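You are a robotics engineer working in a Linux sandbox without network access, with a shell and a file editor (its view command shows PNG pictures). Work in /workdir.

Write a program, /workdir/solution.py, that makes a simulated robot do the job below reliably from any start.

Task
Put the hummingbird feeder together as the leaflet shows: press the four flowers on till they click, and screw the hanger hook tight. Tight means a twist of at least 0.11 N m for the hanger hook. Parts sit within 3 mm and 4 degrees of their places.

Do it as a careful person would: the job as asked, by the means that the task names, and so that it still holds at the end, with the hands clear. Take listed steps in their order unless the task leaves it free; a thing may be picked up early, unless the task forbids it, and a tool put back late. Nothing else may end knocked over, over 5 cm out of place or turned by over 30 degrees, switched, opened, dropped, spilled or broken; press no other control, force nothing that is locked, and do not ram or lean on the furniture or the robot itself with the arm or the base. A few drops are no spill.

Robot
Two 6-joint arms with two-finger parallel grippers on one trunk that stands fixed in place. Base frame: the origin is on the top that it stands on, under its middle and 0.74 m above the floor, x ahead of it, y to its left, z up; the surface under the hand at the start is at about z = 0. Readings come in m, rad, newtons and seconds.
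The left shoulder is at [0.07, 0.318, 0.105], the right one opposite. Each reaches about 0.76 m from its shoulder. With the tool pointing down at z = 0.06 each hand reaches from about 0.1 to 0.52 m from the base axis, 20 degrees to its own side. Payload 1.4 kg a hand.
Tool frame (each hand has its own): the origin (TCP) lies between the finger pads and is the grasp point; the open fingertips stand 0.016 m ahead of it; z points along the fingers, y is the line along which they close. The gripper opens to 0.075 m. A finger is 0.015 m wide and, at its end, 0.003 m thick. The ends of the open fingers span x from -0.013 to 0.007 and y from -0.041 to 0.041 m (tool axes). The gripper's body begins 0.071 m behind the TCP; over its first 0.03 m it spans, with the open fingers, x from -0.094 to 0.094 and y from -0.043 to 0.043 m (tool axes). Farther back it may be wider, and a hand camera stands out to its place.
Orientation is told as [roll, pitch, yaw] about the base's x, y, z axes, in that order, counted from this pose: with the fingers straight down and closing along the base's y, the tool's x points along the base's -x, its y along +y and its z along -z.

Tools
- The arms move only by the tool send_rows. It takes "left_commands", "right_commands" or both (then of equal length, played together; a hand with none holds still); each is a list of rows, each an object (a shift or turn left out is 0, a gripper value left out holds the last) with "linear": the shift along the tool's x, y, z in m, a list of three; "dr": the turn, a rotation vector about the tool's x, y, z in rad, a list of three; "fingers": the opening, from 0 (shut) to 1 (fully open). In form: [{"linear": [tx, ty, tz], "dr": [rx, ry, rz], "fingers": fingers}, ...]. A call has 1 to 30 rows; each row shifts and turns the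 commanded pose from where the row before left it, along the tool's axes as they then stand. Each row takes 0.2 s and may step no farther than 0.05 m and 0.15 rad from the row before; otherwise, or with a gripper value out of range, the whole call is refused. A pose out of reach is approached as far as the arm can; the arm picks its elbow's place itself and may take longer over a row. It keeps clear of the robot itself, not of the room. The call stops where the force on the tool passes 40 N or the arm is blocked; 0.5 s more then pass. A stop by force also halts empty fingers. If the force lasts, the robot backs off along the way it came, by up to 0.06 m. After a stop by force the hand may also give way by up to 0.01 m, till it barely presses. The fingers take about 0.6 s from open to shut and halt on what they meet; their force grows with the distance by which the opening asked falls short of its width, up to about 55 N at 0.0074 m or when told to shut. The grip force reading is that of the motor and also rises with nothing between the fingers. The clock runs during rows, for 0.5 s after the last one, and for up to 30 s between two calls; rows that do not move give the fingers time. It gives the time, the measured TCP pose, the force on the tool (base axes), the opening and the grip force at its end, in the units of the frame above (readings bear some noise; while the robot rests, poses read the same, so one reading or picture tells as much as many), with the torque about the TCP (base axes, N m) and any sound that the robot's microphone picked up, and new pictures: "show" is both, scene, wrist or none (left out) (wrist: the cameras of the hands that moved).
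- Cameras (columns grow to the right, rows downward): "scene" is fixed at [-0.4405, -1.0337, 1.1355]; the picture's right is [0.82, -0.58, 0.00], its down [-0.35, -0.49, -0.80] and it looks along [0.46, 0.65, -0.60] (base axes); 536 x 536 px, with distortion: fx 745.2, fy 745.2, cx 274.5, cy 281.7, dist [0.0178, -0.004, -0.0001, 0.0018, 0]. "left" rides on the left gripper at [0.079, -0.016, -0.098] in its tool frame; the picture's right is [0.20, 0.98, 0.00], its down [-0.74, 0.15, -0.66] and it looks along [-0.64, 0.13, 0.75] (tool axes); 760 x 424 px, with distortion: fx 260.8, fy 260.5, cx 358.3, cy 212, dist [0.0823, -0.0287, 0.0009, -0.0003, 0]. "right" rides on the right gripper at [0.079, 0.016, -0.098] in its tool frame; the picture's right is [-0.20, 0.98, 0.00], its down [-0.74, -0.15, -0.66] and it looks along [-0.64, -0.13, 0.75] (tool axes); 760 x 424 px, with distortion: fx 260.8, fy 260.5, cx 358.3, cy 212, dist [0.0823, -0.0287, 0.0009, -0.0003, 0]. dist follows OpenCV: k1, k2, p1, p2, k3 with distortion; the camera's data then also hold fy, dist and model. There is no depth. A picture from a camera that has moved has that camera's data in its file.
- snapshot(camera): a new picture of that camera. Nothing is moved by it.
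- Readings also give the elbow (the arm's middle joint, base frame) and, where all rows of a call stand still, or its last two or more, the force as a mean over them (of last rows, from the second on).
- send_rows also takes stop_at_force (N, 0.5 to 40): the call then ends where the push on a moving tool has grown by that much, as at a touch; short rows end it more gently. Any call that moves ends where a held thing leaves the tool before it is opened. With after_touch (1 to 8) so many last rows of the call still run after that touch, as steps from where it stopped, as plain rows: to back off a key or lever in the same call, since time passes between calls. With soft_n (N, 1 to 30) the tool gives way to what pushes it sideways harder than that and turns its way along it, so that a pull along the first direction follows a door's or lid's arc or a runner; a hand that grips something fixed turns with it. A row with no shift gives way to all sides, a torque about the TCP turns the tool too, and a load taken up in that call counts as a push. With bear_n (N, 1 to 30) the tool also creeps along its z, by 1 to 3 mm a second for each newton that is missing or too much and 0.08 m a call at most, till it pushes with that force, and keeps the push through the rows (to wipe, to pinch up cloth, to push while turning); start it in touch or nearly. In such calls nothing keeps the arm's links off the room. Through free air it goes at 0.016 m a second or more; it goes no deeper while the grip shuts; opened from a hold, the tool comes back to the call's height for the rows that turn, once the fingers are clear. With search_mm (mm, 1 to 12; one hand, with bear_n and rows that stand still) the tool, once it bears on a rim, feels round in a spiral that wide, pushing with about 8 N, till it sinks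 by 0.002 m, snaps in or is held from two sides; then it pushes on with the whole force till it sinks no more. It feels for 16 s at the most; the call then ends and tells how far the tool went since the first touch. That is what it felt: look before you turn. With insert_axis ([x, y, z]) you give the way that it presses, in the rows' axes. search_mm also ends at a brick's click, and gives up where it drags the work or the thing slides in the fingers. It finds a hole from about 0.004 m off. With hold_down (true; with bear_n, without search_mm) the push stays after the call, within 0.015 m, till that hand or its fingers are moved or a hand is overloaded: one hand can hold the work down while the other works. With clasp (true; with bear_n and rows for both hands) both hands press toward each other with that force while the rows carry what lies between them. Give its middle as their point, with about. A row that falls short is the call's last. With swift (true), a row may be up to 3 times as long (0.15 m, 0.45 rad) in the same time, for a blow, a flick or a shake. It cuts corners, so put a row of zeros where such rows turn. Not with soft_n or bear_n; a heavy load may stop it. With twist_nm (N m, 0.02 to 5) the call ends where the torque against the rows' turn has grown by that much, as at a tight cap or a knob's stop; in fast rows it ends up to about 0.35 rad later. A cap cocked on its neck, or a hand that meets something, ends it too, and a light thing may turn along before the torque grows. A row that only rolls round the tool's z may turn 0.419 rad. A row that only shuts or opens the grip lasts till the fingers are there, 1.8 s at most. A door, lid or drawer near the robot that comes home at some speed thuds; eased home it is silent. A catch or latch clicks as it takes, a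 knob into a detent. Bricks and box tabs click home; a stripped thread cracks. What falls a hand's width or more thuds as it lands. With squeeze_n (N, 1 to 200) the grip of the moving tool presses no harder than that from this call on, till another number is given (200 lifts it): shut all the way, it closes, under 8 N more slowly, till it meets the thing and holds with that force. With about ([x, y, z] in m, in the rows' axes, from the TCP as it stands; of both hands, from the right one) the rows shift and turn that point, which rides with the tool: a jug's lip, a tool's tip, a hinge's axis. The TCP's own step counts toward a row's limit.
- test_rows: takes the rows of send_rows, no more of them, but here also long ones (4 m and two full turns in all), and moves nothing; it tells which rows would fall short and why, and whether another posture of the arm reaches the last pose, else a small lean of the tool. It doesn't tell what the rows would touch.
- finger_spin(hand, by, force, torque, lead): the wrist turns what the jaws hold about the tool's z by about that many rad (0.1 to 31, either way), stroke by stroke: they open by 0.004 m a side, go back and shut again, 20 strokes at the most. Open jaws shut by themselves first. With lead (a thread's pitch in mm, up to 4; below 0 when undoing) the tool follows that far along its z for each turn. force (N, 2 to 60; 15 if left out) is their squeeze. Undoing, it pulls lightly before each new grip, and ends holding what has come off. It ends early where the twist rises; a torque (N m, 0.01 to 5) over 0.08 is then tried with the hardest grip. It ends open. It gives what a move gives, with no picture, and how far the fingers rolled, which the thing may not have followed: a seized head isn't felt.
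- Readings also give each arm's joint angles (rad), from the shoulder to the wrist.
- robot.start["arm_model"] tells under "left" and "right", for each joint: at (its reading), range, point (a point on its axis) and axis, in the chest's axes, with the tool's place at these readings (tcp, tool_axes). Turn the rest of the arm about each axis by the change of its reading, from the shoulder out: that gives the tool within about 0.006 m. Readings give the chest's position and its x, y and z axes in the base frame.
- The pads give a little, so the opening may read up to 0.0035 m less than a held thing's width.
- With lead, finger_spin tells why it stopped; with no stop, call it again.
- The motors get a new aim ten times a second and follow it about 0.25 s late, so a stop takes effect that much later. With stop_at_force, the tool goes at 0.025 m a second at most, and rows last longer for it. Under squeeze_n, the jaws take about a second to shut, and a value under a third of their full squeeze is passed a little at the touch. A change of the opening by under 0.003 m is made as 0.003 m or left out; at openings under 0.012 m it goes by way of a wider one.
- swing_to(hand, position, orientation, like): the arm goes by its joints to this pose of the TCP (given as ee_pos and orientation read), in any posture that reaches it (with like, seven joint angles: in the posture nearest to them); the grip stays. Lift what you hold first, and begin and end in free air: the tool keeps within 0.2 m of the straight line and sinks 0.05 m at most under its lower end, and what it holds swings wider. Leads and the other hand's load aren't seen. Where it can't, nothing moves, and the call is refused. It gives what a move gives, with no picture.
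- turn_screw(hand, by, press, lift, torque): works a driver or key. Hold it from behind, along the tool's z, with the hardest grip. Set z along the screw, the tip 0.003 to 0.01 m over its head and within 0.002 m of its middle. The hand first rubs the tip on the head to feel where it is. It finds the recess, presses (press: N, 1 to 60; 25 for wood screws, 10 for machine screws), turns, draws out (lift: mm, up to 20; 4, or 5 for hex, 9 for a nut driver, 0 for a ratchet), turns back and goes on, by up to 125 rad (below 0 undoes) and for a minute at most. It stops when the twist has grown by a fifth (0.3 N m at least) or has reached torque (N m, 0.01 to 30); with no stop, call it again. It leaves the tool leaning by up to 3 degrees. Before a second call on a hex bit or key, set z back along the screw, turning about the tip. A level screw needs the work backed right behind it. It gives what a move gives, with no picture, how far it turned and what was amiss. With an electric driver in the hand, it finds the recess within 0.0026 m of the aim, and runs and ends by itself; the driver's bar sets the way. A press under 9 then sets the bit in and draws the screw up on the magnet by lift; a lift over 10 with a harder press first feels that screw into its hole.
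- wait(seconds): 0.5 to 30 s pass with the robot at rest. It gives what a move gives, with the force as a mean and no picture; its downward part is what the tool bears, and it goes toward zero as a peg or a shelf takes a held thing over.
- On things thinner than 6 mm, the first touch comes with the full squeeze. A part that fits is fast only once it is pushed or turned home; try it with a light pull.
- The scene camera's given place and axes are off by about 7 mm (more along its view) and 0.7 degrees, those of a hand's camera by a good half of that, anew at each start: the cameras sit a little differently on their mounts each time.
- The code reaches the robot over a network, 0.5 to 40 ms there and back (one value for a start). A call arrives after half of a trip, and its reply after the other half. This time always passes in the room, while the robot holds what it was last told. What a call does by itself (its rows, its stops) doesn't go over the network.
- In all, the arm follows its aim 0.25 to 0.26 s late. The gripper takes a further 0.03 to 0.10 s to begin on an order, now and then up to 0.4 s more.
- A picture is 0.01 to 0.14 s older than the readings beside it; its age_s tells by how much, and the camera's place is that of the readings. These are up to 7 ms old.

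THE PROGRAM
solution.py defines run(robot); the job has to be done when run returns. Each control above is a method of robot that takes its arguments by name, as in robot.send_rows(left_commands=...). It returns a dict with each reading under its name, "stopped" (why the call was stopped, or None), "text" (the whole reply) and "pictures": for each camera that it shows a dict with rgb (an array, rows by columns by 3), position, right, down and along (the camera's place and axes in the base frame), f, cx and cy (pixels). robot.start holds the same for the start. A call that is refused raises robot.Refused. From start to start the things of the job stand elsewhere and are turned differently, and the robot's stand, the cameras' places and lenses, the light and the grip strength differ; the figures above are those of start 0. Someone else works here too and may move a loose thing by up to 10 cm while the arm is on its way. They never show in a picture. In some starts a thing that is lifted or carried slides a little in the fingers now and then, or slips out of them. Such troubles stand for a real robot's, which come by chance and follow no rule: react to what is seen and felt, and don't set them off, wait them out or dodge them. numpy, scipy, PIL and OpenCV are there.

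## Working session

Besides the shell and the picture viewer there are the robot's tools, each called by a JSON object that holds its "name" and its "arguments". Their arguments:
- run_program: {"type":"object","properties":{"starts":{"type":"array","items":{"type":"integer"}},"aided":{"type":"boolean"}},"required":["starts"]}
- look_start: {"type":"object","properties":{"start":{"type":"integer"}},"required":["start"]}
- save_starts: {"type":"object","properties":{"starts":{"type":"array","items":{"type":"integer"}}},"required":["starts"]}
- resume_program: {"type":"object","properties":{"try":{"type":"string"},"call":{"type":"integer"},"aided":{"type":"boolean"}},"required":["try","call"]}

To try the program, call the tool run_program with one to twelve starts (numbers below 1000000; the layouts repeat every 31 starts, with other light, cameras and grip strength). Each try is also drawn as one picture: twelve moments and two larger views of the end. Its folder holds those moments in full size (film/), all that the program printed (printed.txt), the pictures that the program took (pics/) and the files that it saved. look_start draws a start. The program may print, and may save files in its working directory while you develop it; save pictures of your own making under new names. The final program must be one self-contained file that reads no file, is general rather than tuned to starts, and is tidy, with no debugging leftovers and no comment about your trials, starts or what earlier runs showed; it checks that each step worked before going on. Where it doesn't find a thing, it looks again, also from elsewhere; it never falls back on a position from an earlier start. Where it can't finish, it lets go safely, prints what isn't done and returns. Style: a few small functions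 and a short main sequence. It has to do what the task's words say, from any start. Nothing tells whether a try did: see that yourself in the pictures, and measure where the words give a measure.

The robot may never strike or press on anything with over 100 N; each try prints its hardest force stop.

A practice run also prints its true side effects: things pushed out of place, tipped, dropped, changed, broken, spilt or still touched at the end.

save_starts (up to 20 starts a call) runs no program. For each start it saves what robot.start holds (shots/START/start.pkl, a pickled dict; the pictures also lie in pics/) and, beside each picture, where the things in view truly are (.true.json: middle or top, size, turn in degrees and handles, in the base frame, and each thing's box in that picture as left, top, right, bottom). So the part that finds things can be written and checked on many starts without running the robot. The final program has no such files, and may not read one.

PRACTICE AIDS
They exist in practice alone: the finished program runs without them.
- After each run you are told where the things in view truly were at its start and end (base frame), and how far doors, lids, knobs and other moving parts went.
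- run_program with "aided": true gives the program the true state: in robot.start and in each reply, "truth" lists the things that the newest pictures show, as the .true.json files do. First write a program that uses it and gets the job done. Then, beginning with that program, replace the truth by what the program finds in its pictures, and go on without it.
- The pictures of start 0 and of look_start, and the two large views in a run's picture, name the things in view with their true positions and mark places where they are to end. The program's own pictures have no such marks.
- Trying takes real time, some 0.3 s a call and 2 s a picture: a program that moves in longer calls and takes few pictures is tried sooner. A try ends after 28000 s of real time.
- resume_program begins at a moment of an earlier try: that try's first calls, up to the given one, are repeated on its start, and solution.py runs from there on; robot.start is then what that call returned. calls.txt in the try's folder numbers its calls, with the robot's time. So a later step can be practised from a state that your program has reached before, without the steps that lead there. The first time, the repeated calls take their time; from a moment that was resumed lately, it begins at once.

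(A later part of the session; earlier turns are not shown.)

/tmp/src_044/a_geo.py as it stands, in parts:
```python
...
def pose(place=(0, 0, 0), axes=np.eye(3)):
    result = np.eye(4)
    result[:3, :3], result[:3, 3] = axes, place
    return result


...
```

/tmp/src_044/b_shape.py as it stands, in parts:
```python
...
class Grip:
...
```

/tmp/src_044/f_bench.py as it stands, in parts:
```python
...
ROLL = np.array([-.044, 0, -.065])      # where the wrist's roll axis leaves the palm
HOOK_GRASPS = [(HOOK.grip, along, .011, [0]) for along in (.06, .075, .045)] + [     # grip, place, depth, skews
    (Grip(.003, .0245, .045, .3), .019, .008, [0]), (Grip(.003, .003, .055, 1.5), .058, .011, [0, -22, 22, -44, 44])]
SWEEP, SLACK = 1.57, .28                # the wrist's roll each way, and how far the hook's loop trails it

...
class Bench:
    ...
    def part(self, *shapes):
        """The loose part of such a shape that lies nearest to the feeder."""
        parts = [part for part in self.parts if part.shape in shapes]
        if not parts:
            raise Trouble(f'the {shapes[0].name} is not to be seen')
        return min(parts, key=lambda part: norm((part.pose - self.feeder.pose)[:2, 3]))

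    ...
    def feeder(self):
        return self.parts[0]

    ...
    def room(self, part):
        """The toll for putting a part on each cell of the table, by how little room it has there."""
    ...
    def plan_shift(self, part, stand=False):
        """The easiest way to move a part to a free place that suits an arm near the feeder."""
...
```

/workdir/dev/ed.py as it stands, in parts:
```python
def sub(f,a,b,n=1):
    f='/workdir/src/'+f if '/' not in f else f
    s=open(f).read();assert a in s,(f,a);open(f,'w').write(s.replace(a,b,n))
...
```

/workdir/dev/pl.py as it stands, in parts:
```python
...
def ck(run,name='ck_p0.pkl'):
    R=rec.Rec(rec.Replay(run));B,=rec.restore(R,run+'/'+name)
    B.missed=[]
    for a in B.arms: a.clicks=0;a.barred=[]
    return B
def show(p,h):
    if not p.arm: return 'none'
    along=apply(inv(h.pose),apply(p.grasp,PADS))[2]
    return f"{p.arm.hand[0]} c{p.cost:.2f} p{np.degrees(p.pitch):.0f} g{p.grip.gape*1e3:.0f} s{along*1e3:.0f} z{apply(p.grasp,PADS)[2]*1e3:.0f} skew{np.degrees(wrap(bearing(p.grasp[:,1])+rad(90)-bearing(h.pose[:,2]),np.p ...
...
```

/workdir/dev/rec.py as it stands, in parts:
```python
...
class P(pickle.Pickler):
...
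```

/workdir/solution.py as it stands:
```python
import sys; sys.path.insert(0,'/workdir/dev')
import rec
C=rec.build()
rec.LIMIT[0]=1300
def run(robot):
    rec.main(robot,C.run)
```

```bash
cd /workdir && for r in 1077 1010; do echo "--- $r"; awk '/checkpoint p7/{c++} c==1{print}' runs/046_start$r/log.txt | grep "take\|shut\|offset\|pulled\|down -4" | cut -c1-150 | sed -E 's/ +/ /g; s/ dish \[[^]]*\]//'; done
```

```text
--- 1077
 take hanger hook left cost 6.81 pitch 40 [-0.44 1.03 0.79 0.78 1.94 0.42] 0.024
 [425 615s] down -4 e[ 0.6 0.4 -4.8] 0.5d f[2 0 5] w24.5 
 [426 616s] shut e[ 1.1 1.3 -8.5] 0.3d f[2 1 6] w2.8 | true z -11 tilt 97
 take hanger hook left cost 0.28 pitch 35 [ 1.04 -0.17 2.48 0.31 1.42 -0.28] 0.024
 [457 665s] shut e[-0.3 0.9 -0.3] 0.3d f[-2 0 5] w2.8 | true z -11 tilt 97
 take hanger hook left cost 0.71 pitch 20 [-0.31 -0.09 2.03 0.97 1.74 0.43] 0.045
 [485 709s] shut e[ 0.7 0.9 -0.3] 0.3d f[0 1 5] w3.2 | true z 0 tilt 0
 [501 729s] down -4 e[-2.3 0.9 5.1] 0.4d f[3 0 8] w3.2 | true z 94 tilt 4 off [-7 1] t0
 offset [-3.2 1.5 94.5]
 [510 739s] pulled 9.7 rise 1.1 share 0.80 e[-1. 0.1 9.7] 0.3d f[-7 0 -7] w3.2 | true z 103 tilt 5 off [-6 3] t0
 [516 750s] down -4 e[-2.5 0.8 3.2] 0.4d f[ 8 -1 6] w3.2 | true z 94 tilt 6 off [-5 1] t0
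 offset [-0.7 -0. 93.9]
 [527 762s] pulled 11.0 rise 1.4 share 0.83 e[-0.3 -0. 11. ] 0.6d f[-8 0 -6] w3.2 | true z 105 tilt 5 off [-5 3] t0
 [533 773s] down -4 e[-0.9 0.7 4. ] 0.5d f[ 7 -1 6] w3.2 | true z 95 tilt 6 off [-3 0] t0
 offset [ 1.6 -0.8 94.8]
 [543 783s] pulled 12.0 rise 2.0 share 0.79 e[ 1.1 0.7 12. ] 0.2d f[-6 0 -6] w3.2 | true z 107 tilt 6 off [-2 1] t0
 [549 794s] down -4 e[-2.5 0.1 2.4] 0.4d f[ 7 -2 5] w3.2 | true z 94 tilt 6 off [-5 1] t0
 offset [ 0.3 -0.2 93. ]
 [557 803s] pulled 10.6 rise 1.5 share 0.82 e[-0.3 -0.1 10.6] 0.3d f[-7 0 -7] w3.2 | true z 104 tilt 5 off [-4 3] t0
 [563 813s] down -4 e[-2.1 -0.4 2.1] 0.3d f[ 8 -1 6] w3.2 | true z 94 tilt 6 off [-6 0] t0
 offset [ 0.2 0.3 93.3]
 [573 824s] pulled 11.5 rise 1.5 share 0.85 e[ 0.2 -0.9 11.5] 0.5d f[-5 1 -5] w3.2 | true z 105 tilt 6 off [-4 3] t0
 [579 835s] down -4 e[-1.5 0.4 5.6] 0.7d f[ 7 -1 6] w3.2 | true z 95 tilt 9 off [-2 0] t0
 offset [ 4.6 -1.4 96.3]
--- 1010
 take hanger hook left cost 0.52 pitch 0 [0.01 0.33 1.89 0.92 1.57 0.93] 0.024
 [363 491s] shut e[-1.5 0.2 1.5] 0.7d f[-1 -2 6] w3.0 | true z -11 tilt 93
 take hanger hook right cost 0.28 pitch 35 [ 0.86 -0.16 2.47 0.28 1.4 -0.29] 0.024
 take hanger hook right cost 0.28 pitch 35 [ 0.87 -0.03 2.36 0.23 1.46 -0.19] 0.024
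 [402 550s] shut e[-0. -0.5 -1.1] 0.1d f[0 0 5] w2.7 | true z -10 tilt 92
 take hanger hook right cost 0.64 pitch 20 [-0.58 -0.12 2.04 1.06 1.86 0.92] 0.045
 [431 594s] shut e[ 1. -0.7 1.5] 0.3d f[ 5 -1 3] w3.2 | true z 0 tilt 0
 [446 615s] down -4 e[-0.8 -1.6 3.5] 0.2d f[5 0 7] w3.2 | true z 94 tilt 5 off [-4 0] t0
 offset [-0. -0.4 94.2]
 [455 624s] pulled 10.3 rise 1.6 share 0.84 e[-0.2 0.1 10.3] 0.4d f[-5 -4 -7] w3.2 | true z 104 tilt 4 off [-5 2] t0
 [463 637s] down -4 e[-0.8 -1.1 3.5] 0.3d f[5 1 6] w3.2 | true z 94 tilt 6 off [-6 -1] t0
 offset [-0. -0.2 94.2]
 [472 647s] pulled 12.0 rise 1.6 share 0.83 e[ 0.8 -0.6 12. ] 0.2d f[-4 -3 -5] w3.2 | true z 105 tilt 5 off [-5 2] t0
 [478 658s] down -4 e[-2.5 -1.5 3.7] 0.4d f[5 0 6] w3.2 | true z 94 tilt 5 off [-8 -2] t0
 offset [-0.2 -0.6 94.3]
 [487 668s] pulled 10.8 rise 1.5 share 0.83 e[-1.1 0.1 10.8] 0.4d f[-5 -2 -7] w3.2 | true z 105 tilt 6 off [-8 2] t0
 [495 682s] down -4 e[-1.5 -0.5 4.6] 0.8d f[5 2 6] w3.2 | true z 95 tilt 6 off [-4 1] t0
 offset [ 2.1 1.9 95. ]
 [503 690s] pulled 9.9 rise 0.4 share 0.82 e[ 0.4 -0.2 9.9] 0.4d f[-6 -4 -7] w3.2 | true z 104 tilt 6 off [-3 2] t0
 [509 702s] down -4 e[-0.1 -0.1 3.2] 0.3d f[5 1 5] w3.2 | true z 94 tilt 7 off [-6 0] t0
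 offset [ 0.1 -0.8 93.6]
 [520 714s] pulled 11.3 rise 1.4 share 0.87 e[-0.3 0.2 11.3] 0.4d f[-6 -3 -7] w3.2 | true z 105 tilt 6 off [-6 3] t0
 [527 726s] down -4 e[0.4 0.9 0.8] 0.5d f[7 1 4] w3.0 | true z 90 tilt 10 off [0 2] t0
 offset [ 5.7 2.1 92.9]
```

```bash
cd /workdir && cp -r src /tmp/src_046 && python - <<'E'
import sys;sys.path.insert(0,'dev')
from ed import sub
sub('src/f_bench.py','''HOOK_GRASPS = [(HOOK.grip, along, .011, [0]) for along in (.06, .075, .045)] + [     # grip, place, depth, skews
    (Grip(.003, .0245, .045, .3), .019, .008, [0]), (Grip(.003, .003, .055, 1.5), .058, .011, [0, -22, 22, -44, 44])]
''','''HOOK_GRASPS = [*((HOOK.grip, along, .011, [0]) for along in (.06, .075, .045)),      # grip, place, depth, skews
               (Grip(.003, .0245, .045, .3), .019, .008, [0]),
               (Grip(.003, .003, .027, 1.3), .055, .011, [-12, 12, -24, 24]),
               (Grip(.003, .003, .055, 3), .058, .011, [0, -22, 22, -44, 44])]
''')
sub('src/f_bench.py','''nearest to the feeder."""''','''nearest to an arm's base, where there is least room."""''')
sub('src/f_bench.py',"key=lambda part: norm((part.pose - self.feeder.pose)[:2, 3]))","key=lambda part: min(norm(part.pose[:3, 3] - arm.base) for arm in self.arms))")
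E
cat > /tmp/cmp2.py <<'E'
import sys;sys.path.insert(0,'/workdir/dev')
from pl import *
import core
def one(d):
    B=ck(d,'ck_p7.pkl');h=B.part(HOOK,STANDING);o=os.path.basename(d)+' L%d'%(int(d.split('start')[1])%31)
    if int(d.split('start')[1])%31 in (12,23):
        T=[t for l in B.robot.r.log for t in l[2].get('truth',[]) if t['name']=='hook block'][0]
        o+=' block clutter %.3f frac %.2f'%((c:=B.clutter[norm(GRID-np.r_[T['centre'][:2],0],axis=2)<.028]).max(),(c>0).mean())
    a=B.plan_shift(h);b=B.plan_shift(h,True);o+=f' shift {show(a,h)} | stand {show(b,h)}'
    if d.endswith('1046'):
        h.pose=pose((.003,.008,-.0046))@h.pose;o+='\n    after spot: '+show(B.plan_shift(h,True),h)
    return o
if __name__=='__main__':
    import multiprocessing as mp
    R={}
    for d in sorted(glob.glob('/workdir/runs/03[7-9]_start*')+glob.glob('/workdir/runs/04*_start*')):
        if os.path.exists(d+'/ck_p7.pkl'):
            L=int(d.split('start')[1])%31
            R[(L,d if L in(12,23) and '/04' in d else '')]=d
    with mp.Pool(2) as P:
        for l in P.imap(one,[R[k] for k in sorted(R)]): print(l,flush=True)
E
time python /tmp/cmp2.py
```

```text
041_start186 L0 shift l c0.56 p0 g45 s19 z19 skew0 el1.84 | stand r c1.31 p35 g24 s60 z17 skew0 el1.68
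041_start187 L1 shift l c0.32 p0 g24 s45 z11 skew0 el2.38 | stand l c0.27 p35 g24 s45 z14 skew0 el2.65
046_start994 L2 shift l c0.78 p0 g24 s75 z11 skew0 el1.93 | stand l c0.65 p35 g24 s75 z14 skew0 el2.11
038_start127 L3 shift l c1.69 p20 g24 s45 z13 skew0 el1.06 | stand none
041_start190 L4 shift l c0.58 p0 g24 s74 z11 skew-0 el2.38 | stand l c2.24 p35 g24 s74 z14 skew-0 el2.73
038_start129 L5 shift l c0.44 p10 g24 s75 z12 skew0 el1.31 | stand l c0.28 p35 g24 s75 z14 skew0 el1.59
046_start998 L6 shift l c0.29 p0 g24 s75 z18 skew0 el2.24 | stand l c0.22 p35 g24 s75 z21 skew0 el2.59
037_start100 L7 shift l c0.35 p0 g24 s45 z16 skew0 el2.40 | stand l c0.37 p35 g24 s60 z19 skew0 el2.50
046_start1000 L8 shift l c0.98 p0 g24 s75 z11 skew0 el1.91 | stand l c4.07 p35 g24 s45 z14 skew0 el1.75
038_start133 L9 shift l c0.57 p10 g24 s74 z12 skew0 el1.07 | stand l c0.27 p35 g24 s74 z14 skew0 el1.53
038_start134 L10 shift l c0.64 p10 g24 s45 z12 skew-0 el1.11 | stand l c3.84 p35 g55 s58 z14 skew-22 el1.64
039_start166 L11 shift l c1.18 p20 g24 s75 z13 skew0 el1.10 | stand none
039_start167 L12 block clutter 0.028 frac 0.02 shift l c26.16 p50 g55 s58 z15 skew-44 el0.89 | stand none
041_start198 L12 block clutter 0.028 frac 0.09 shift l c24.56 p50 g55 s58 z15 skew-44 el0.90 | stand none
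044_start229 L12 block clutter 0.046 frac 0.18 shift l c29.53 p50 g55 s58 z15 skew-44 el0.89 | stand none
046_start1004 L12 block clutter 0.044 frac 0.08 shift l c26.98 p50 g55 s58 z15 skew-44 el0.88 | stand none
046_start1035 L12 block clutter 0.038 frac 0.10 shift l c23.27 p50 g27 s55 z15 skew-24 el0.76 | stand none
046_start1066 L12 block clutter 0.049 frac 0.21 shift l c30.29 p50 g55 s58 z15 skew-44 el0.87 | stand none
044_start230 L13 shift l c0.32 p0 g24 s60 z15 skew0 el2.21 | stand l c0.31 p35 g24 s75 z18 skew0 el2.45
044_start231 L14 shift l c0.34 p0 g24 s60 z11 skew-0 el2.04 | stand l c3.60 p35 g55 s57 z14 skew-22 el1.93
044_start232 L15 shift l c0.28 p0 g24 s45 z15 skew-0 el2.31 | stand l c0.28 p35 g24 s60 z16 skew-0 el2.41
044_start233 L16 shift l c0.61 p20 g24 s75 z13 skew0 el1.15 | stand l c0.20 p35 g24 s75 z14 skew0 el1.61
046_start1009 L17 shift r c0.23 p0 g24 s45 z11 skew-0 el2.24 | stand r c0.26 p35 g24 s60 z14 skew-0 el2.37
046_start1010 L18 shift l c0.52 p0 g24 s75 z11 skew0 el1.89 | stand l c8.67 p35 g55 s58 z14 skew44 el2.10
044_start236 L19 shift l c3.50 p20 g24 s73 z13 skew0 el1.95 | stand l c4.80 p35 g24 s73 z14 skew0 el2.02
044_start237 L20 shift l c0.36 p0 g24 s75 z11 skew0 el2.01 | stand l c3.44 p35 g55 s58 z15 skew-22 el2.52
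044_start238 L21 shift l c0.94 p20 g24 s45 z13 skew0 el1.03 | stand l c115.11 p35 g24 s74 z14 skew0 el1.26
044_start239 L22 shift l c1.57 p20 g24 s45 z13 skew0 el1.21 | stand none
039_start178 L23 block clutter 0.060 frac 0.36 shift l c6.03 p40 g27 s55 z15 skew-24 el1.10 | stand l c5.78 p35 g24 s75 z14 skew0 el0.90
044_start240 L23 block clutter 0.065 frac 0.42 shift l c5.88 p40 g27 s54 z15 skew-24 el1.07 | stand l c5.93 p35 g24 s74 z14 skew0 el0.84
046_start1015 L23 block clutter 0.060 frac 0.40 shift l c5.97 p40 g27 s55 z15 skew-24 el1.13 | stand l c5.21 p35 g24 s75 z14 skew0 el0.93
046_start1046 L23 block clutter 0.042 frac 0.13 shift l c4.97 p40 g27 s55 z15 skew-24 el1.10 | stand l c5.25 p35 g24 s74 z14 skew0 el0.89
    after spot: l c6.20 p35 g24 s74 z14 skew0 el0.82
046_start1077 L23 block clutter 0.062 frac 0.40 shift l c6.04 p40 g27 s54 z15 skew-24 el1.08 | stand l c6.31 p35 g24 s74 z14 skew0 el0.85
039_start180 L25 shift l c1.14 p-10 g24 s45 z12 skew0 el1.62 | stand l c6.47 p35 g55 s58 z14 skew-22 el1.67
039_start181 L26 shift l c0.77 p0 g24 s75 z11 skew-0 el1.93 | stand l c0.76 p35 g24 s75 z14 skew-0 el1.85
038_start151 L27 shift l c0.28 p0 g24 s75 z11 skew0 el2.28 | stand l c0.72 p35 g24 s74 z14 skew0 el2.57
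046_start1020 L28 shift r c0.34 p0 g24 s75 z11 skew0 el1.44 | stand r c0.29 p35 g24 s75 z14 skew0 el1.53
041_start215 L29 shift l c0.92 p0 g24 s75 z11 skew0 el1.84 | stand r c0.68 p35 g24 s75 z14 skew0 el1.24
039_start185 L30 shift l c0.98 p30 g24 s60 z14 skew0 el1.20 | stand l c0.38 p35 g24 s45 z14 skew0 el1.26
real	1m11.616s
user	2m16.354s
sys	0m1.561s
```

```bash
cd /workdir && python - <<'E'
import sys;sys.path.insert(0,'dev')
from ed import sub
sub('src/f_bench.py',"(Grip(.003, .003, .027, 1.3), .055, .011, [-12, 12, -24, 24])","(Grip(.003, .003, .027, 1.3), .058, .011, [0, -12, 12, -24, 24])")
sub('src/f_bench.py',"(Grip(.003, .003, .055, 3), .058","(Grip(.003, .003, .055, 2), .058")
E
sed -i "s/h.pose=pose((.003,.008,-.0046))@h.pose;o+='\\\\n    after spot: '+show(B.plan_shift(h,True),h)/h.pose=pose((.0044,.010,-.005))@h.pose;o+='\\\\n    after spot: '+show(B.plan_shift(h,True),h);h.pose=pose((.004,.005,0))@h.pose;o+=' || '+show(B.plan_shift(h,True),h)/" /tmp/cmp2.py; python /tmp/cmp2.py | grep "g27\|g55\|after"
```

```text
041_start190 L4 shift l c0.58 p0 g24 s74 z11 skew-0 el2.38 | stand l c2.04 p35 g27 s57 z14 skew-24 el2.61
046_start1000 L8 shift l c0.98 p0 g24 s75 z11 skew0 el1.91 | stand l c3.78 p35 g27 s58 z14 skew24 el1.94
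038_start134 L10 shift l c0.64 p10 g24 s45 z12 skew-0 el1.11 | stand l c2.00 p35 g27 s58 z14 skew-24 el1.66
039_start167 L12 block clutter 0.028 frac 0.02 shift l c25.16 p50 g55 s58 z15 skew-44 el0.89 | stand none
041_start198 L12 block clutter 0.028 frac 0.09 shift l c23.56 p50 g55 s58 z15 skew-44 el0.90 | stand none
044_start229 L12 block clutter 0.046 frac 0.18 shift l c27.96 p50 g27 s58 z15 skew-24 el0.68 | stand none
046_start1004 L12 block clutter 0.044 frac 0.08 shift l c25.98 p50 g55 s58 z15 skew-44 el0.88 | stand none
046_start1035 L12 block clutter 0.038 frac 0.10 shift l c22.18 p50 g27 s58 z15 skew-24 el0.79 | stand none
046_start1066 L12 block clutter 0.049 frac 0.21 shift l c29.29 p50 g55 s58 z15 skew-44 el0.87 | stand none
044_start231 L14 shift l c0.34 p0 g24 s60 z11 skew-0 el2.04 | stand l c1.93 p35 g27 s57 z14 skew-24 el1.95
046_start1010 L18 shift l c0.52 p0 g24 s75 z11 skew0 el1.89 | stand l c5.74 p35 g27 s58 z14 skew24 el1.92
044_start237 L20 shift l c0.36 p0 g24 s75 z11 skew0 el2.01 | stand l c1.74 p35 g27 s58 z15 skew-24 el2.52
039_start178 L23 block clutter 0.060 frac 0.36 shift l c5.98 p40 g27 s58 z15 skew-24 el1.12 | stand l c5.03 p35 g27 s58 z14 skew-24 el0.91
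044_start240 L23 block clutter 0.065 frac 0.42 shift l c5.88 p40 g27 s57 z15 skew-24 el1.09 | stand l c5.01 p35 g27 s57 z14 skew-24 el0.86
046_start1015 L23 block clutter 0.060 frac 0.40 shift l c5.84 p40 g27 s58 z15 skew-24 el1.15 | stand l c4.84 p35 g27 s58 z14 skew-24 el0.94
046_start1046 L23 block clutter 0.042 frac 0.13 shift l c5.22 p40 g27 s58 z15 skew-24 el1.12 | stand l c4.13 p35 g27 s58 z14 skew-24 el0.91
    after spot: l c3.80 p35 g27 s57 z14 skew-24 el0.80 || l c114.26 p35 g27 s57 z14 skew-24 el0.72
046_start1077 L23 block clutter 0.062 frac 0.40 shift l c5.97 p40 g27 s57 z15 skew-24 el1.10 | stand l c5.00 p35 g27 s57 z14 skew-24 el0.87
039_start180 L25 shift l c1.14 p-10 g24 s45 z12 skew0 el1.62 | stand l c3.65 p35 g27 s58 z14 skew-24 el1.69
```

```bash
cd /workdir && python - <<'E'
import sys;sys.path.insert(0,'dev')
from ed import sub
sub('src/f_bench.py',"Grip(.003, .003, .027, 1.3)","Grip(.003, .003, .027, 1.4)")
sub('src/f_bench.py',"(Grip(.003, .003, .055, 2), .058","(Grip(.003, .003, .055, 1.5), .058")
E
python /tmp/cmp2.py | grep "L12\|L23\|after" | cut -c1-200; bash dev/mk.sh; cp -r src /tmp/src_047; cp solution.py /tmp/final_v2.py; grep -n "DEV\|print(" solution.py; head -30 solution.py
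```

```text
039_start167 L12 block clutter 0.028 frac 0.02 shift l c24.66 p50 g55 s58 z15 skew-44 el0.89 | stand none
041_start198 L12 block clutter 0.028 frac 0.09 shift l c23.06 p50 g55 s58 z15 skew-44 el0.90 | stand none
044_start229 L12 block clutter 0.046 frac 0.18 shift l c28.03 p50 g55 s58 z15 skew-44 el0.89 | stand none
046_start1004 L12 block clutter 0.044 frac 0.08 shift l c25.48 p50 g55 s58 z15 skew-44 el0.88 | stand none
046_start1035 L12 block clutter 0.038 frac 0.10 shift l c22.28 p50 g27 s58 z15 skew-24 el0.79 | stand none
046_start1066 L12 block clutter 0.049 frac 0.21 shift l c28.79 p50 g55 s58 z15 skew-44 el0.87 | stand none
039_start178 L23 block clutter 0.060 frac 0.36 shift l c6.08 p40 g27 s58 z15 skew-24 el1.12 | stand l c5.13 p35 g27 s58 z14 skew-24 el0.91
044_start240 L23 block clutter 0.065 frac 0.42 shift l c5.98 p40 g27 s57 z15 skew-24 el1.09 | stand l c5.11 p35 g27 s57 z14 skew-24 el0.86
046_start1015 L23 block clutter 0.060 frac 0.40 shift l c5.94 p40 g27 s58 z15 skew-24 el1.15 | stand l c4.94 p35 g27 s58 z14 skew-24 el0.94
046_start1046 L23 block clutter 0.042 frac 0.13 shift l c5.32 p40 g27 s58 z15 skew-24 el1.12 | stand l c4.23 p35 g27 s58 z14 skew-24 el0.91
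    after spot: l c3.90 p35 g27 s57 z14 skew-24 el0.80 || l c114.36 p35 g27 s57 z14 skew-24 el0.72
046_start1077 L23 block clutter 0.062 frac 0.40 shift l c6.07 p40 g27 s57 z15 skew-24 el1.10 | stand l c5.10 p35 g27 s57 z14 skew-24 el0.87
 1668 10441 83084 solution.py
python3.13: No module named pyflakes
0
1654:        print(f'Trouble: {trouble}.')
1665:            return print('The feeder is put together.')
1668:    print('Not done:', ', '.join(undone))
"""Put the hummingbird feeder together: ring, cover, four flowers, ant moat and hanger hook, all onto the dish.

The parts are found by fitting their outlines to the hand cameras' pictures, which also teaches a model of the arms'
errors. Each part is looked at before it is taken, while it is held, and once it is on. After any trouble the hands
let go safely, look over the table again and go on from where the job stands.
"""
from contextlib import suppress
from copy import copy
from dataclasses import dataclass, replace
from functools import cached_property, lru_cache
from itertools import chain, product

import cv2
import numpy as np
from scipy.linalg import block_diag
from scipy.spatial.transform import Rotation

norm, inv, rad = np.linalg.norm, np.linalg.inv, np.radians
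UP = np.array([0., 0., 1.])
DOWN = np.diag([-1., 1., -1.])


# ---------------------------------------------------------------- poses (4 x 4 matrices)

def rot(vector):
    return cv2.Rodrigues(np.array(vector, float))[0]


def rotvec(matrix):
    return Rotation.from_matrix(matrix).as_rotvec()
```

{"name": "run_program", "arguments": {"starts": [241,242,243,244,245,246,247,248,249,250,251,252], "aided": false}}

```text
start 241: the program ran to its end; ended at 1525 s after 1038 calls; force stops 0; side effects: none; picture: runs/047_start241/film.png
truly, at the start (base frame, m): nectar dish middle [0.345, -0.071, 0.048], turned -91.0 degrees; perch ring middle [0.565, -0.049, 0.006], turned -176.0 degrees; feeder cover middle [0.167, -0.059, 0.015], turned 173.0 degrees; ant moat middle [0.675, 0.158, 0.013], turned 139.0 degrees; feeder flower middle [0.35, 0.17, 0.008], turned -47.0 degrees; feeder flower middle [0.23, 0.217, 0.008], turned -68.0 degrees; feeder flower middle [0.269, 0.114, 0.008], turned 175.0 degrees; feeder flower middle [0.339, 0.055, 0.008], turned 30.0 degrees; hanger hook middle [0.762, -0.139, 0.012], turned -169.0 degrees; feeder leaflet middle [0.589, -0.24, 0.146], turned -169.0 degrees
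truly, at the end (base frame, m): nectar dish middle [0.346, -0.07, 0.048], turned -90.0 degrees; perch ring middle [0.347, -0.069, 0.024], turned -166.0 degrees; feeder cover middle [0.347, -0.07, 0.05], turned -150.0 degrees; ant moat middle [0.346, -0.07, 0.077], turned 14.0 degrees; feeder flower middle [0.393, -0.082, 0.054], turned 162.0 degrees; feeder flower middle [0.3, -0.057, 0.054], turned 156.0 degrees; feeder flower middle [0.359, -0.023, 0.054], turned 178.0 degrees; feeder flower middle [0.335, -0.116, 0.054], turned 35.0 degrees; hanger hook middle [0.767, -0.138, 0.012], turned -170.0 degrees; feeder leaflet middle [0.602, -0.24, 0.146], turned -170.0 degrees
truly, parts that move: side window handle turns from 0 (shut) to 90 (open) degrees: 0 at the start, 0 to 0 on the way, 0 at the end
Trouble: the feeder flower does not go on.
Trouble: the hanger hook is out of reach.
Trouble: the hanger hook is out of reach.
Trouble: the hanger hook is out of reach.
Trouble: the hanger hook is out of reach.
Trouble: the hanger hook is out of reach.
Not done: fitting the hanger hook, screwing the hook tight

start 242: the program ran to its end; ended at 992 s after 648 calls; force stops 0; side effects: none; picture: runs/047_start242/film.png
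truly, at the start (base frame, m): nectar dish middle [0.363, 0.215, 0.048], turned -81.0 degrees; perch ring middle [0.227, 0.45, 0.006], turned 1.0 degrees; feeder cover middle [0.468, 0.005, 0.015], turned -76.0 degrees; ant moat middle [0.56, 0.614, 0.013], turned -74.0 degrees; feeder flower middle [0.136, 0.09, 0.008], turned 0.0 degrees; feeder flower middle [0.205, 0.232, 0.008], turned 95.0 degrees; feeder flower middle [0.307, -0.05, 0.008], turned 140.0 degrees; feeder flower middle [0.132, -0.024, 0.008], turned 14.0 degrees; hanger hook middle [0.219, 0.606, 0.011], turned 90.0 degrees; feeder leaflet middle [0.584, 0.33, 0.133], turned -91.0 degrees; hook block middle [0.395, 0.615, 0.01], turned -90.0 degrees
truly, at the end (base frame, m): nectar dish middle [0.253, 0.126, 0.048], turned -121.0 degrees; perch ring middle [0.252, 0.126, 0.024], turned -71.0 degrees; feeder cover middle [0.253, 0.126, 0.05], turned -145.0 degrees; ant moat middle [0.253, 0.126, 0.077], turned 175.0 degrees; feeder flower middle [0.245, 0.079, 0.054], turned -79.0 degrees; feeder flower middle [0.3, 0.118, 0.054], turned 157.0 degrees; feeder flower middle [0.205, 0.134, 0.054], turned -176.0 degrees; feeder flower middle [0.261, 0.173, 0.054], turned -6.0 degrees; hanger hook middle [0.253, 0.126, 0.149], turned 108.0 degrees; feeder leaflet middle [0.584, 0.33, 0.133], turned -91.0 degrees; hook block middle [0.395, 0.615, 0.01], turned -90.0 degrees
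The feeder is put together.

start 243: the program ran to its end; ended at 1053 s after 677 calls; force stops 0; side effects: none; picture: runs/047_start243/film.png
truly, at the start (base frame, m): nectar dish middle [0.309, 0.216, 0.048], turned -90.0 degrees; perch ring middle [0.226, 0.443, 0.006], turned 94.0 degrees; feeder cover middle [0.343, 0.035, 0.015], turned -82.0 degrees; ant moat middle [0.17, 0.597, 0.013], turned 7.0 degrees; feeder flower middle [0.171, 0.132, 0.008], turned 94.0 degrees; feeder flower middle [0.304, -0.154, 0.008], turned -116.0 degrees; feeder flower middle [0.16, 0.033, 0.008], turned 120.0 degrees; feeder flower middle [0.443, -0.088, 0.008], turned -133.0 degrees; hanger hook middle [0.298, 0.523, 0.011], turned 46.0 degrees; feeder leaflet middle [0.621, 0.305, 0.133], turned -91.0 degrees; hook block middle [0.395, 0.615, 0.01], turned -90.0 degrees
truly, at the end (base frame, m): nectar dish middle [0.294, 0.215, 0.048], turned -108.0 degrees; perch ring middle [0.294, 0.215, 0.024], turned -18.0 degrees; feeder cover middle [0.294, 0.215, 0.05], turned -51.0 degrees; ant moat middle [0.294, 0.214, 0.077], turned -88.0 degrees; feeder flower middle [0.341, 0.21, 0.054], turned 133.0 degrees; feeder flower middle [0.246, 0.22, 0.054], turned -68.0 degrees; feeder flower middle [0.288, 0.168, 0.054], turned 88.0 degrees; feeder flower middle [0.299, 0.263, 0.054], turned 54.0 degrees; hanger hook middle [0.294, 0.215, 0.149], turned -60.0 degrees; hook block middle [0.395, 0.615, 0.01], turned -90.0 degrees; feeder leaflet middle [0.621, 0.305, 0.133], turned -91.0 degrees
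Trouble: the left arm was stopped: stopped in row 1 (left hand): the held thing left the tool; the commanded pose is now the measured one.
The feeder is put together.

start 244: the program ran to its end; ended at 953 s after 639 calls; force stops 0; side effects: none; picture: runs/047_start244/film.png
truly, at the start (base frame, m): nectar dish middle [0.317, 0.13, 0.048], turned 165.0 degrees; perch ring middle [0.233, 0.353, 0.006], turned -96.0 degrees; feeder cover middle [0.331, -0.151, 0.015], turned 80.0 degrees; ant moat middle [0.31, 0.615, 0.013], turned 161.0 degrees; feeder flower middle [0.164, 0.134, 0.008], turned 122.0 degrees; feeder flower middle [0.461, 0.001, 0.008], turned 63.0 degrees; feeder flower middle [0.219, -0.004, 0.008], turned -29.0 degrees; feeder flower middle [0.137, -0.014, 0.008], turned 67.0 degrees; hanger hook middle [0.316, 0.393, 0.015], turned -180.0 degrees; feeder leaflet middle [0.603, 0.189, 0.133], turned -92.0 degrees; hook block middle [0.395, 0.515, 0.01], turned -90.0 degrees; yellow plant label middle [0.441, 0.7, 0.03], turned -90.0 degrees; purple pot middle [0.352, 0.712, 0.037], turned -90.0 degrees; blue pot middle [0.265, 0.712, 0.037], turned -90.0 degrees
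truly, at the end (base frame, m): nectar dish middle [0.312, 0.163, 0.048], turned 118.0 degrees; perch ring middle [0.312, 0.163, 0.024], turned 118.0 degrees; feeder cover middle [0.312, 0.164, 0.05], turned 87.0 degrees; ant moat middle [0.312, 0.163, 0.077], turned 39.0 degrees; feeder flower middle [0.279, 0.199, 0.054], turned 118.0 degrees; feeder flower middle [0.347, 0.196, 0.054], turned -76.0 degrees; feeder flower middle [0.276, 0.131, 0.054], turned -24.0 degrees; feeder flower middle [0.344, 0.128, 0.054], turned 92.0 degrees; hanger hook middle [0.312, 0.163, 0.149], turned -108.0 degrees; hook block middle [0.395, 0.515, 0.01], turned -90.0 degrees; blue pot middle [0.265, 0.712, 0.037], turned -90.0 degrees; feeder leaflet middle [0.603, 0.189, 0.133], turned -92.0 degrees
The feeder is put together.

start 245: the program ran to its end; ended at 948 s after 632 calls; force stops 0; side effects: none; picture: runs/047_start245/film.png
truly, at the start (base frame, m): nectar dish middle [0.385, -0.332, 0.048], turned 74.0 degrees; perch ring middle [0.326, -0.043, 0.006], turned -98.0 degrees; feeder cover middle [0.119, -0.499, 0.015], turned -24.0 degrees; ant moat middle [0.281, 0.229, 0.013], turned 95.0 degrees; feeder flower middle [0.335, -0.488, 0.008], turned -132.0 degrees; feeder flower middle [0.134, -0.238, 0.008], turned -83.0 degrees; feeder flower middle [0.164, -0.647, 0.008], turned 98.0 degrees; feeder flower middle [0.262, -0.364, 0.008], turned 89.0 degrees; hanger hook middle [0.218, 0.086, 0.009], turned 56.0 degrees; yellow plant label middle [0.441, 0.3, 0.03], turned -90.0 degrees; purple pot middle [0.352, 0.312, 0.037], turned -90.0 degrees; pink plant label middle [0.439, 0.34, 0.03], turned -90.0 degrees; purple plant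 label middle [0.439, 0.38, 0.03], turned -90.0 degrees; label stand middle [0.44, 0.36, 0.011], turned -90.0 degrees; yellow pot middle [0.352, 0.4, 0.037], turned -90.0 degrees; blue plant label middle [0.439, 0.42, 0.03], turned -90.0 degrees
truly, at the end (base frame, m): nectar dish middle [0.37, -0.342, 0.048], turned 38.0 degrees; perch ring middle [0.37, -0.342, 0.024], turned 161.0 degrees; feeder cover middle [0.37, -0.341, 0.05], turned 9.0 degrees; ant moat middle [0.37, -0.341, 0.077], turned 81.0 degrees; feeder flower middle [0.409, -0.37, 0.054], turned -118.0 degrees; feeder flower middle [0.399, -0.303, 0.054], turned -13.0 degrees; feeder flower middle [0.342, -0.38, 0.054], turned 59.0 degrees; feeder flower middle [0.331, -0.313, 0.054], turned 55.0 degrees; hanger hook middle [0.37, -0.342, 0.149], turned 116.0 degrees; blue pot middle [0.265, 0.312, 0.037], turned -90.0 degrees; pink pot middle [0.265, 0.4, 0.037], turned -90.0 degrees; purple pot middle [0.352, 0.312, 0.037], turned -90.0 degrees; yellow pot middle [0.352, 0.4, 0.037], turned -90.0 degrees; pink plant label middle [0.439, 0.34, 0.03], turned -90.0 degrees; purple plant label middle [0.439, 0.38, 0.03], turned -90.0 degrees; yellow plant label middle [0.441, 0.3, 0.03], turned -90.0 degrees
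The feeder is put together.

start 246: the program ran to its end; ended at 998 s after 679 calls; force stops 0; side effects: none; picture: runs/047_start246/film.png
truly, at the start (base frame, m): nectar dish middle [0.307, -0.22, 0.048], turned 62.0 degrees; perch ring middle [0.308, 0.002, 0.006], turned -87.0 degrees; feeder cover middle [0.411, -0.469, 0.015], turned 3.0 degrees; ant moat middle [0.065, -0.089, 0.013], turned -171.0 degrees; feeder flower middle [0.148, -0.248, 0.008], turned -89.0 degrees; feeder flower middle [0.174, -0.451, 0.008], turned 106.0 degrees; feeder flower middle [0.103, -0.536, 0.008], turned 165.0 degrees; feeder flower middle [0.294, -0.484, 0.008], turned 34.0 degrees; hanger hook middle [0.367, 0.19, 0.011], turned -42.0 degrees; yellow plant label middle [0.391, 0.35, 0.03], turned -90.0 degrees; pink plant label middle [0.389, 0.39, 0.03], turned -90.0 degrees; purple pot middle [0.302, 0.362, 0.037], turned -90.0 degrees; hook block middle [0.416, 0.186, 0.01], turned -102.0 degrees; purple plant label middle [0.389, 0.43, 0.03], turned -90.0 degrees; label stand middle [0.39, 0.41, 0.011], turned -90.0 degrees; blue plant label middle [0.389, 0.47, 0.03], turned -90.0 degrees
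truly, at the end (base frame, m): nectar dish middle [0.253, -0.199, 0.048], turned -13.0 degrees; perch ring middle [0.253, -0.199, 0.024], turned 131.0 degrees; feeder cover middle [0.253, -0.198, 0.049], turned -35.0 degrees; ant moat middle [0.253, -0.198, 0.077], turned -61.0 degrees; feeder flower middle [0.3, -0.19, 0.054], turned -63.0 degrees; feeder flower middle [0.261, -0.246, 0.054], turned 108.0 degrees; feeder flower middle [0.244, -0.151, 0.054], turned -88.0 degrees; feeder flower middle [0.206, -0.207, 0.054], turned -40.0 degrees; hanger hook middle [0.253, -0.199, 0.149], turned 72.0 degrees; blue pot middle [0.215, 0.362, 0.037], turned -90.0 degrees; hook block middle [0.417, 0.185, 0.01], turned -102.0 degrees; feeder leaflet middle [0.549, -0.11, 0.133], turned -89.0 degrees
The feeder is put together.

start 247: the program ran to its end; ended at 1129 s after 735 calls; force stops 0; side effects: none; picture: runs/047_start247/film.png
truly, at the start (base frame, m): nectar dish middle [0.343, 0.205, 0.048], turned -108.0 degrees; perch ring middle [0.307, 0.438, 0.006], turned -85.0 degrees; feeder cover middle [0.464, -0.05, 0.015], turned -47.0 degrees; ant moat middle [0.531, 0.594, 0.013], turned -49.0 degrees; feeder flower middle [0.196, 0.193, 0.008], turned -145.0 degrees; feeder flower middle [0.49, 0.269, 0.008], turned 21.0 degrees; feeder flower middle [0.057, 0.074, 0.008], turned 5.0 degrees; feeder flower middle [0.071, -0.091, 0.008], turned -56.0 degrees; hanger hook middle [0.428, 0.686, 0.011], turned -73.0 degrees; blue pot middle [0.265, 0.812, 0.037], turned -90.0 degrees; hook block middle [0.395, 0.615, 0.01], turned -90.0 degrees; purple pot middle [0.352, 0.812, 0.037], turned -90.0 degrees; pink pot middle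 [0.265, 0.9, 0.037], turned -90.0 degrees; yellow plant label middle [0.441, 0.8, 0.03], turned -90.0 degrees; yellow pot middle [0.352, 0.9, 0.037], turned -90.0 degrees; pink plant label middle [0.439, 0.84, 0.03], turned -90.0 degrees
truly, at the end (base frame, m): nectar dish middle [0.313, 0.213, 0.048], turned -145.0 degrees; perch ring middle [0.312, 0.214, 0.024], turned 158.0 degrees; feeder cover middle [0.312, 0.213, 0.05], turned 9.0 degrees; ant moat middle [0.313, 0.213, 0.077], turned -134.0 degrees; feeder flower middle [0.351, 0.185, 0.054], turned -163.0 degrees; feeder flower middle [0.284, 0.174, 0.054], turned -107.0 degrees; feeder flower middle [0.274, 0.241, 0.054], turned 161.0 degrees; feeder flower middle [0.341, 0.252, 0.054], turned 0.0 degrees; hanger hook middle [0.313, 0.213, 0.149], turned -111.0 degrees; hook block middle [0.395, 0.615, 0.01], turned -90.0 degrees; feeder leaflet middle [0.621, 0.295, 0.133], turned -90.0 degrees
truly, parts that move: side window handle turns from 0 (shut) to 90 (open) degrees: 0 at the start, 0 to 0 on the way, 0 at the end
The feeder is put together.

start 248: the program ran to its end; ended at 1290 s after 847 calls; force stops 0; side effects: none; picture: runs/047_start248/film.png
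truly, at the start (base frame, m): nectar dish middle [0.377, 0.218, 0.048], turned 145.0 degrees; perch ring middle [0.338, 0.47, 0.006], turned -88.0 degrees; feeder cover middle [0.48, -0.08, 0.015], turned 178.0 degrees; ant moat middle [0.181, 0.349, 0.013], turned 2.0 degrees; feeder flower middle [0.213, 0.255, 0.008], turned -163.0 degrees; feeder flower middle [0.177, 0.188, 0.008], turned -66.0 degrees; feeder flower middle [0.193, -0.134, 0.008], turned -8.0 degrees; feeder flower middle [0.368, 0.082, 0.008], turned -72.0 degrees; hanger hook middle [0.359, 0.55, 0.019], turned 76.0 degrees; blue pot middle [0.265, 0.812, 0.037], turned -90.0 degrees; hook block middle [0.395, 0.615, 0.01], turned -90.0 degrees; pink pot middle [0.265, 0.9, 0.037], turned -90.0 degrees; yellow plant label middle [0.441, 0.8, 0.03], turned -90.0 degrees; yellow pot middle [0.352, 0.9, 0.037], turned -90.0 degrees; pink plant label middle [0.439, 0.84, 0.03], turned -90.0 degrees; label stand middle [0.44, 0.86, 0.011], turned -90.0 degrees
truly, at the end (base frame, m): nectar dish middle [0.357, 0.218, 0.048], turned 131.0 degrees; perch ring middle [0.358, 0.219, 0.024], turned -136.0 degrees; feeder cover middle [0.358, 0.219, 0.05], turned 150.0 degrees; ant moat middle [0.358, 0.218, 0.077], turned -79.0 degrees; feeder flower middle [0.404, 0.232, 0.054], turned 178.0 degrees; feeder flower middle [0.345, 0.265, 0.054], turned 21.0 degrees; feeder flower middle [0.311, 0.207, 0.054], turned 77.0 degrees; feeder flower middle [0.37, 0.173, 0.054], turned -66.0 degrees; hanger hook middle [0.357, 0.218, 0.149], turned -90.0 degrees; hook block middle [0.395, 0.615, 0.01], turned -90.0 degrees; feeder leaflet middle [0.61, 0.303, 0.133], turned -90.0 degrees
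Trouble: the hanger hook does not go on.
The feeder is put together.

start 249: the program ran to its end; ended at 1002 s after 661 calls; force stops 0; side effects: none; picture: runs/047_start249/film.png
truly, at the start (base frame, m): nectar dish middle [0.197, -0.005, 0.048], turned -108.0 degrees; perch ring middle [0.371, 0.234, 0.006], turned -89.0 degrees; feeder cover middle [0.465, -0.269, 0.015], turned 109.0 degrees; feeder flower middle [0.224, -0.136, 0.008], turned 11.0 degrees; feeder flower middle [0.276, -0.308, 0.008], turned 105.0 degrees; feeder flower middle [0.33, -0.02, 0.008], turned 179.0 degrees; feeder flower middle [0.446, -0.069, 0.008], turned 11.0 degrees; hanger hook middle [0.222, 0.371, 0.011], turned -17.0 degrees; hook block middle [0.395, 0.415, 0.01], turned -90.0 degrees; feeder leaflet middle [0.594, 0.099, 0.133], turned -88.0 degrees; yellow plant label middle [0.441, 0.6, 0.03], turned -90.0 degrees; purple pot middle [0.352, 0.612, 0.037], turned -90.0 degrees; blue pot middle [0.265, 0.612, 0.037], turned -90.0 degrees; pink plant label middle [0.439, 0.64, 0.03], turned -90.0 degrees; label stand middle [0.44, 0.66, 0.011], turned -90.0 degrees; purple plant label middle [0.439, 0.68, 0.03], turned -90.0 degrees
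truly, at the end (base frame, m): perch ring middle [0.171, -0.011, 0.024], turned -160.0 degrees; feeder cover middle [0.17, -0.011, 0.05], turned 56.0 degrees; ant moat middle [0.17, -0.011, 0.077], turned 166.0 degrees; feeder flower middle [0.218, -0.002, 0.054], turned -66.0 degrees; feeder flower middle [0.123, -0.021, 0.054], turned 115.0 degrees; feeder flower middle [0.18, -0.058, 0.054], turned 135.0 degrees; feeder flower middle [0.161, 0.035, 0.054], turned -81.0 degrees; hanger hook middle [0.171, -0.011, 0.149], turned 58.0 degrees; hook block middle [0.395, 0.415, 0.01], turned -90.0 degrees; blue pot middle [0.265, 0.612, 0.037], turned -90.0 degrees
Trouble: the left arm was stopped: stopped in row 5 (left hand): the held thing left the tool; the commanded pose is now the measured one.
The feeder is put together.

start 250: the program ran to its end; ended at 992 s after 648 calls; force stops 0; side effects: none; picture: runs/047_start250/film.png
truly, at the start (base frame, m): nectar dish middle [0.168, 0.067, 0.048], turned -114.0 degrees; perch ring middle [0.303, 0.4, 0.006], turned -87.0 degrees; feeder cover middle [0.475, -0.063, 0.015], turned 7.0 degrees; ant moat middle [0.367, 0.64, 0.013], turned 11.0 degrees; feeder flower middle [0.398, -0.181, 0.008], turned -32.0 degrees; feeder flower middle [0.145, 0.227, 0.008], turned 84.0 degrees; feeder flower middle [0.3, -0.037, 0.008], turned 26.0 degrees; feeder flower middle [0.192, -0.124, 0.008], turned -75.0 degrees; hanger hook middle [0.282, 0.329, 0.014], turned -167.0 degrees; feeder leaflet middle [0.581, 0.257, 0.133], turned -93.0 degrees; hook block middle [0.395, 0.565, 0.01], turned -90.0 degrees
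truly, at the end (base frame, m): perch ring middle [0.211, 0.094, 0.024], turned 155.0 degrees; feeder cover middle [0.211, 0.094, 0.05], turned 34.0 degrees; ant moat middle [0.21, 0.093, 0.077], turned -47.0 degrees; feeder flower middle [0.22, 0.141, 0.054], turned 8.0 degrees; feeder flower middle [0.202, 0.046, 0.054], turned -28.0 degrees; feeder flower middle [0.258, 0.085, 0.054], turned 36.0 degrees; feeder flower middle [0.164, 0.103, 0.054], turned 24.0 degrees; hanger hook middle [0.21, 0.093, 0.149], turned -115.0 degrees; hook block middle [0.395, 0.565, 0.01], turned -90.0 degrees; feeder leaflet middle [0.581, 0.257, 0.133], turned -93.0 degrees
The feeder is put together.

start 251: the program ran to its end; ended at 1045 s after 685 calls; force stops 0; side effects: none; picture: runs/047_start251/film.png
truly, at the start (base frame, m): nectar dish middle [0.375, 0.138, 0.048], turned -131.0 degrees; perch ring middle [0.512, 0.274, 0.006], turned 134.0 degrees; feeder cover middle [0.224, 0.041, 0.015], turned 35.0 degrees; ant moat middle [0.484, 0.507, 0.013], turned -83.0 degrees; feeder flower middle [0.414, 0.013, 0.008], turned -112.0 degrees; feeder flower middle [0.223, 0.319, 0.008], turned 151.0 degrees; feeder flower middle [0.157, 0.201, 0.008], turned 13.0 degrees; feeder flower middle [0.065, -0.068, 0.008], turned -178.0 degrees; hanger hook middle [0.591, 0.384, 0.009], turned 90.0 degrees; hook block middle [0.674, 0.363, 0.01], turned -139.0 degrees; feeder leaflet middle [0.582, -0.003, 0.133], turned -135.0 degrees; blue pot middle [0.691, 0.599, 0.037], turned -135.0 degrees; purple pot middle [0.752, 0.537, 0.037], turned -135.0 degrees; yellow plant label middle [0.806, 0.466, 0.03], turned -135.0 degrees
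truly, at the end (base frame, m): nectar dish middle [0.347, 0.136, 0.048], turned -177.0 degrees; perch ring middle [0.347, 0.136, 0.024], turned 46.0 degrees; feeder cover middle [0.347, 0.136, 0.05], turned 12.0 degrees; ant moat middle [0.347, 0.136, 0.077], turned -176.0 degrees; feeder flower middle [0.32, 0.095, 0.054], turned -174.0 degrees; feeder flower middle [0.306, 0.162, 0.054], turned 71.0 degrees; feeder flower middle [0.373, 0.176, 0.054], turned 63.0 degrees; feeder flower middle [0.387, 0.109, 0.054], turned -142.0 degrees; hanger hook middle [0.347, 0.136, 0.149], turned -103.0 degrees
truly, parts that move: side window handle turns from 0 (shut) to 90 (open) degrees: 0 at the start, 0 to 0 on the way, 0 at the end
The feeder is put together.

start 252: the program ran to its end; ended at 1442 s after 912 calls; force stops 0; side effects: none; picture: runs/047_start252/film.png
truly, at the start (base frame, m): nectar dish middle [0.303, -0.23, 0.048], turned 95.0 degrees; perch ring middle [0.306, 0.016, 0.006], turned 176.0 degrees; feeder cover middle [0.366, -0.455, 0.015], turned 51.0 degrees; ant moat middle [-0.009, -0.161, 0.013], turned 14.0 degrees; feeder flower middle [0.22, -0.368, 0.008], turned -153.0 degrees; feeder flower middle [0.11, -0.116, 0.008], turned 95.0 degrees; feeder flower middle [0.265, -0.655, 0.008], turned -78.0 degrees; hanger hook middle [0.129, 0.126, 0.009], turned 172.0 degrees; yellow plant label middle [0.391, 0.35, 0.03], turned -90.0 degrees; pink plant label middle [0.389, 0.39, 0.03], turned -90.0 degrees; purple pot middle [0.302, 0.362, 0.037], turned -90.0 degrees; purple plant label middle [0.389, 0.43, 0.03], turned -90.0 degrees; label stand middle [0.39, 0.41, 0.011], turned -90.0 degrees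; hook block middle [0.345, 0.165, 0.01], turned -90.0 degrees; blue plant label middle [0.389, 0.47, 0.03], turned -90.0 degrees; yellow pot middle [0.302, 0.45, 0.037], turned -90.0 degrees
truly, at the end (base frame, m): nectar dish middle [0.258, -0.21, 0.048], turned 9.0 degrees; perch ring middle [0.258, -0.21, 0.024], turned 61.0 degrees; feeder cover middle [0.258, -0.21, 0.05], turned -5.0 degrees; ant moat middle [0.258, -0.21, 0.077], turned -164.0 degrees; feeder flower middle [0.294, -0.179, 0.054], turned -104.0 degrees; feeder flower middle [0.288, -0.246, 0.054], turned 34.0 degrees; feeder flower middle [0.227, -0.173, 0.054], turned -55.0 degrees; feeder flower middle [0.221, -0.24, 0.054], turned 76.0 degrees; hanger hook middle [0.258, -0.21, 0.149], turned 65.0 degrees; blue pot middle [0.215, 0.362, 0.037], turned -90.0 degrees; purple pot middle [0.302, 0.362, 0.037], turned -90.0 degrees; pink pot middle [0.215, 0.45, 0.037], turned -90.0 degrees; yellow pot middle [0.302, 0.45, 0.037], turned -90.0 degrees; yellow plant label middle [0.391, 0.35, 0.03], turned -90.0 degrees; pink plant label middle [0.389, 0.39, 0.03], turned -90.0 degrees; purple plant label middle [0.389, 0.43, 0.03], turned -90.0 degrees
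Trouble: the right arm was stopped: stopped in row 5 (right hand): the held thing left the tool; the commanded pose is now the measured one.
Trouble: the right arm was stopped: stopped in row 5 (right hand): the held thing left the tool; the commanded pose is now the measured one.
The feeder is put together.
```

```bash
cd /workdir && python - <<'E'
import cv2,numpy as np,glob
ims=[]
for n in range(241,253):
    im=cv2.imread(f'runs/047_start{n}/film.png');
    if n==241: print(im.shape)
    h,w=im.shape[:2];ims.append(im)
cv2.imwrite('/tmp/one.png',cv2.resize(ims[11],None,fx=.8,fy=.8,interpolation=cv2.INTER_AREA))
E
cmp solution.py /tmp/final_v2.py && echo same
```

```text
(1000, 1280, 3)
same
```

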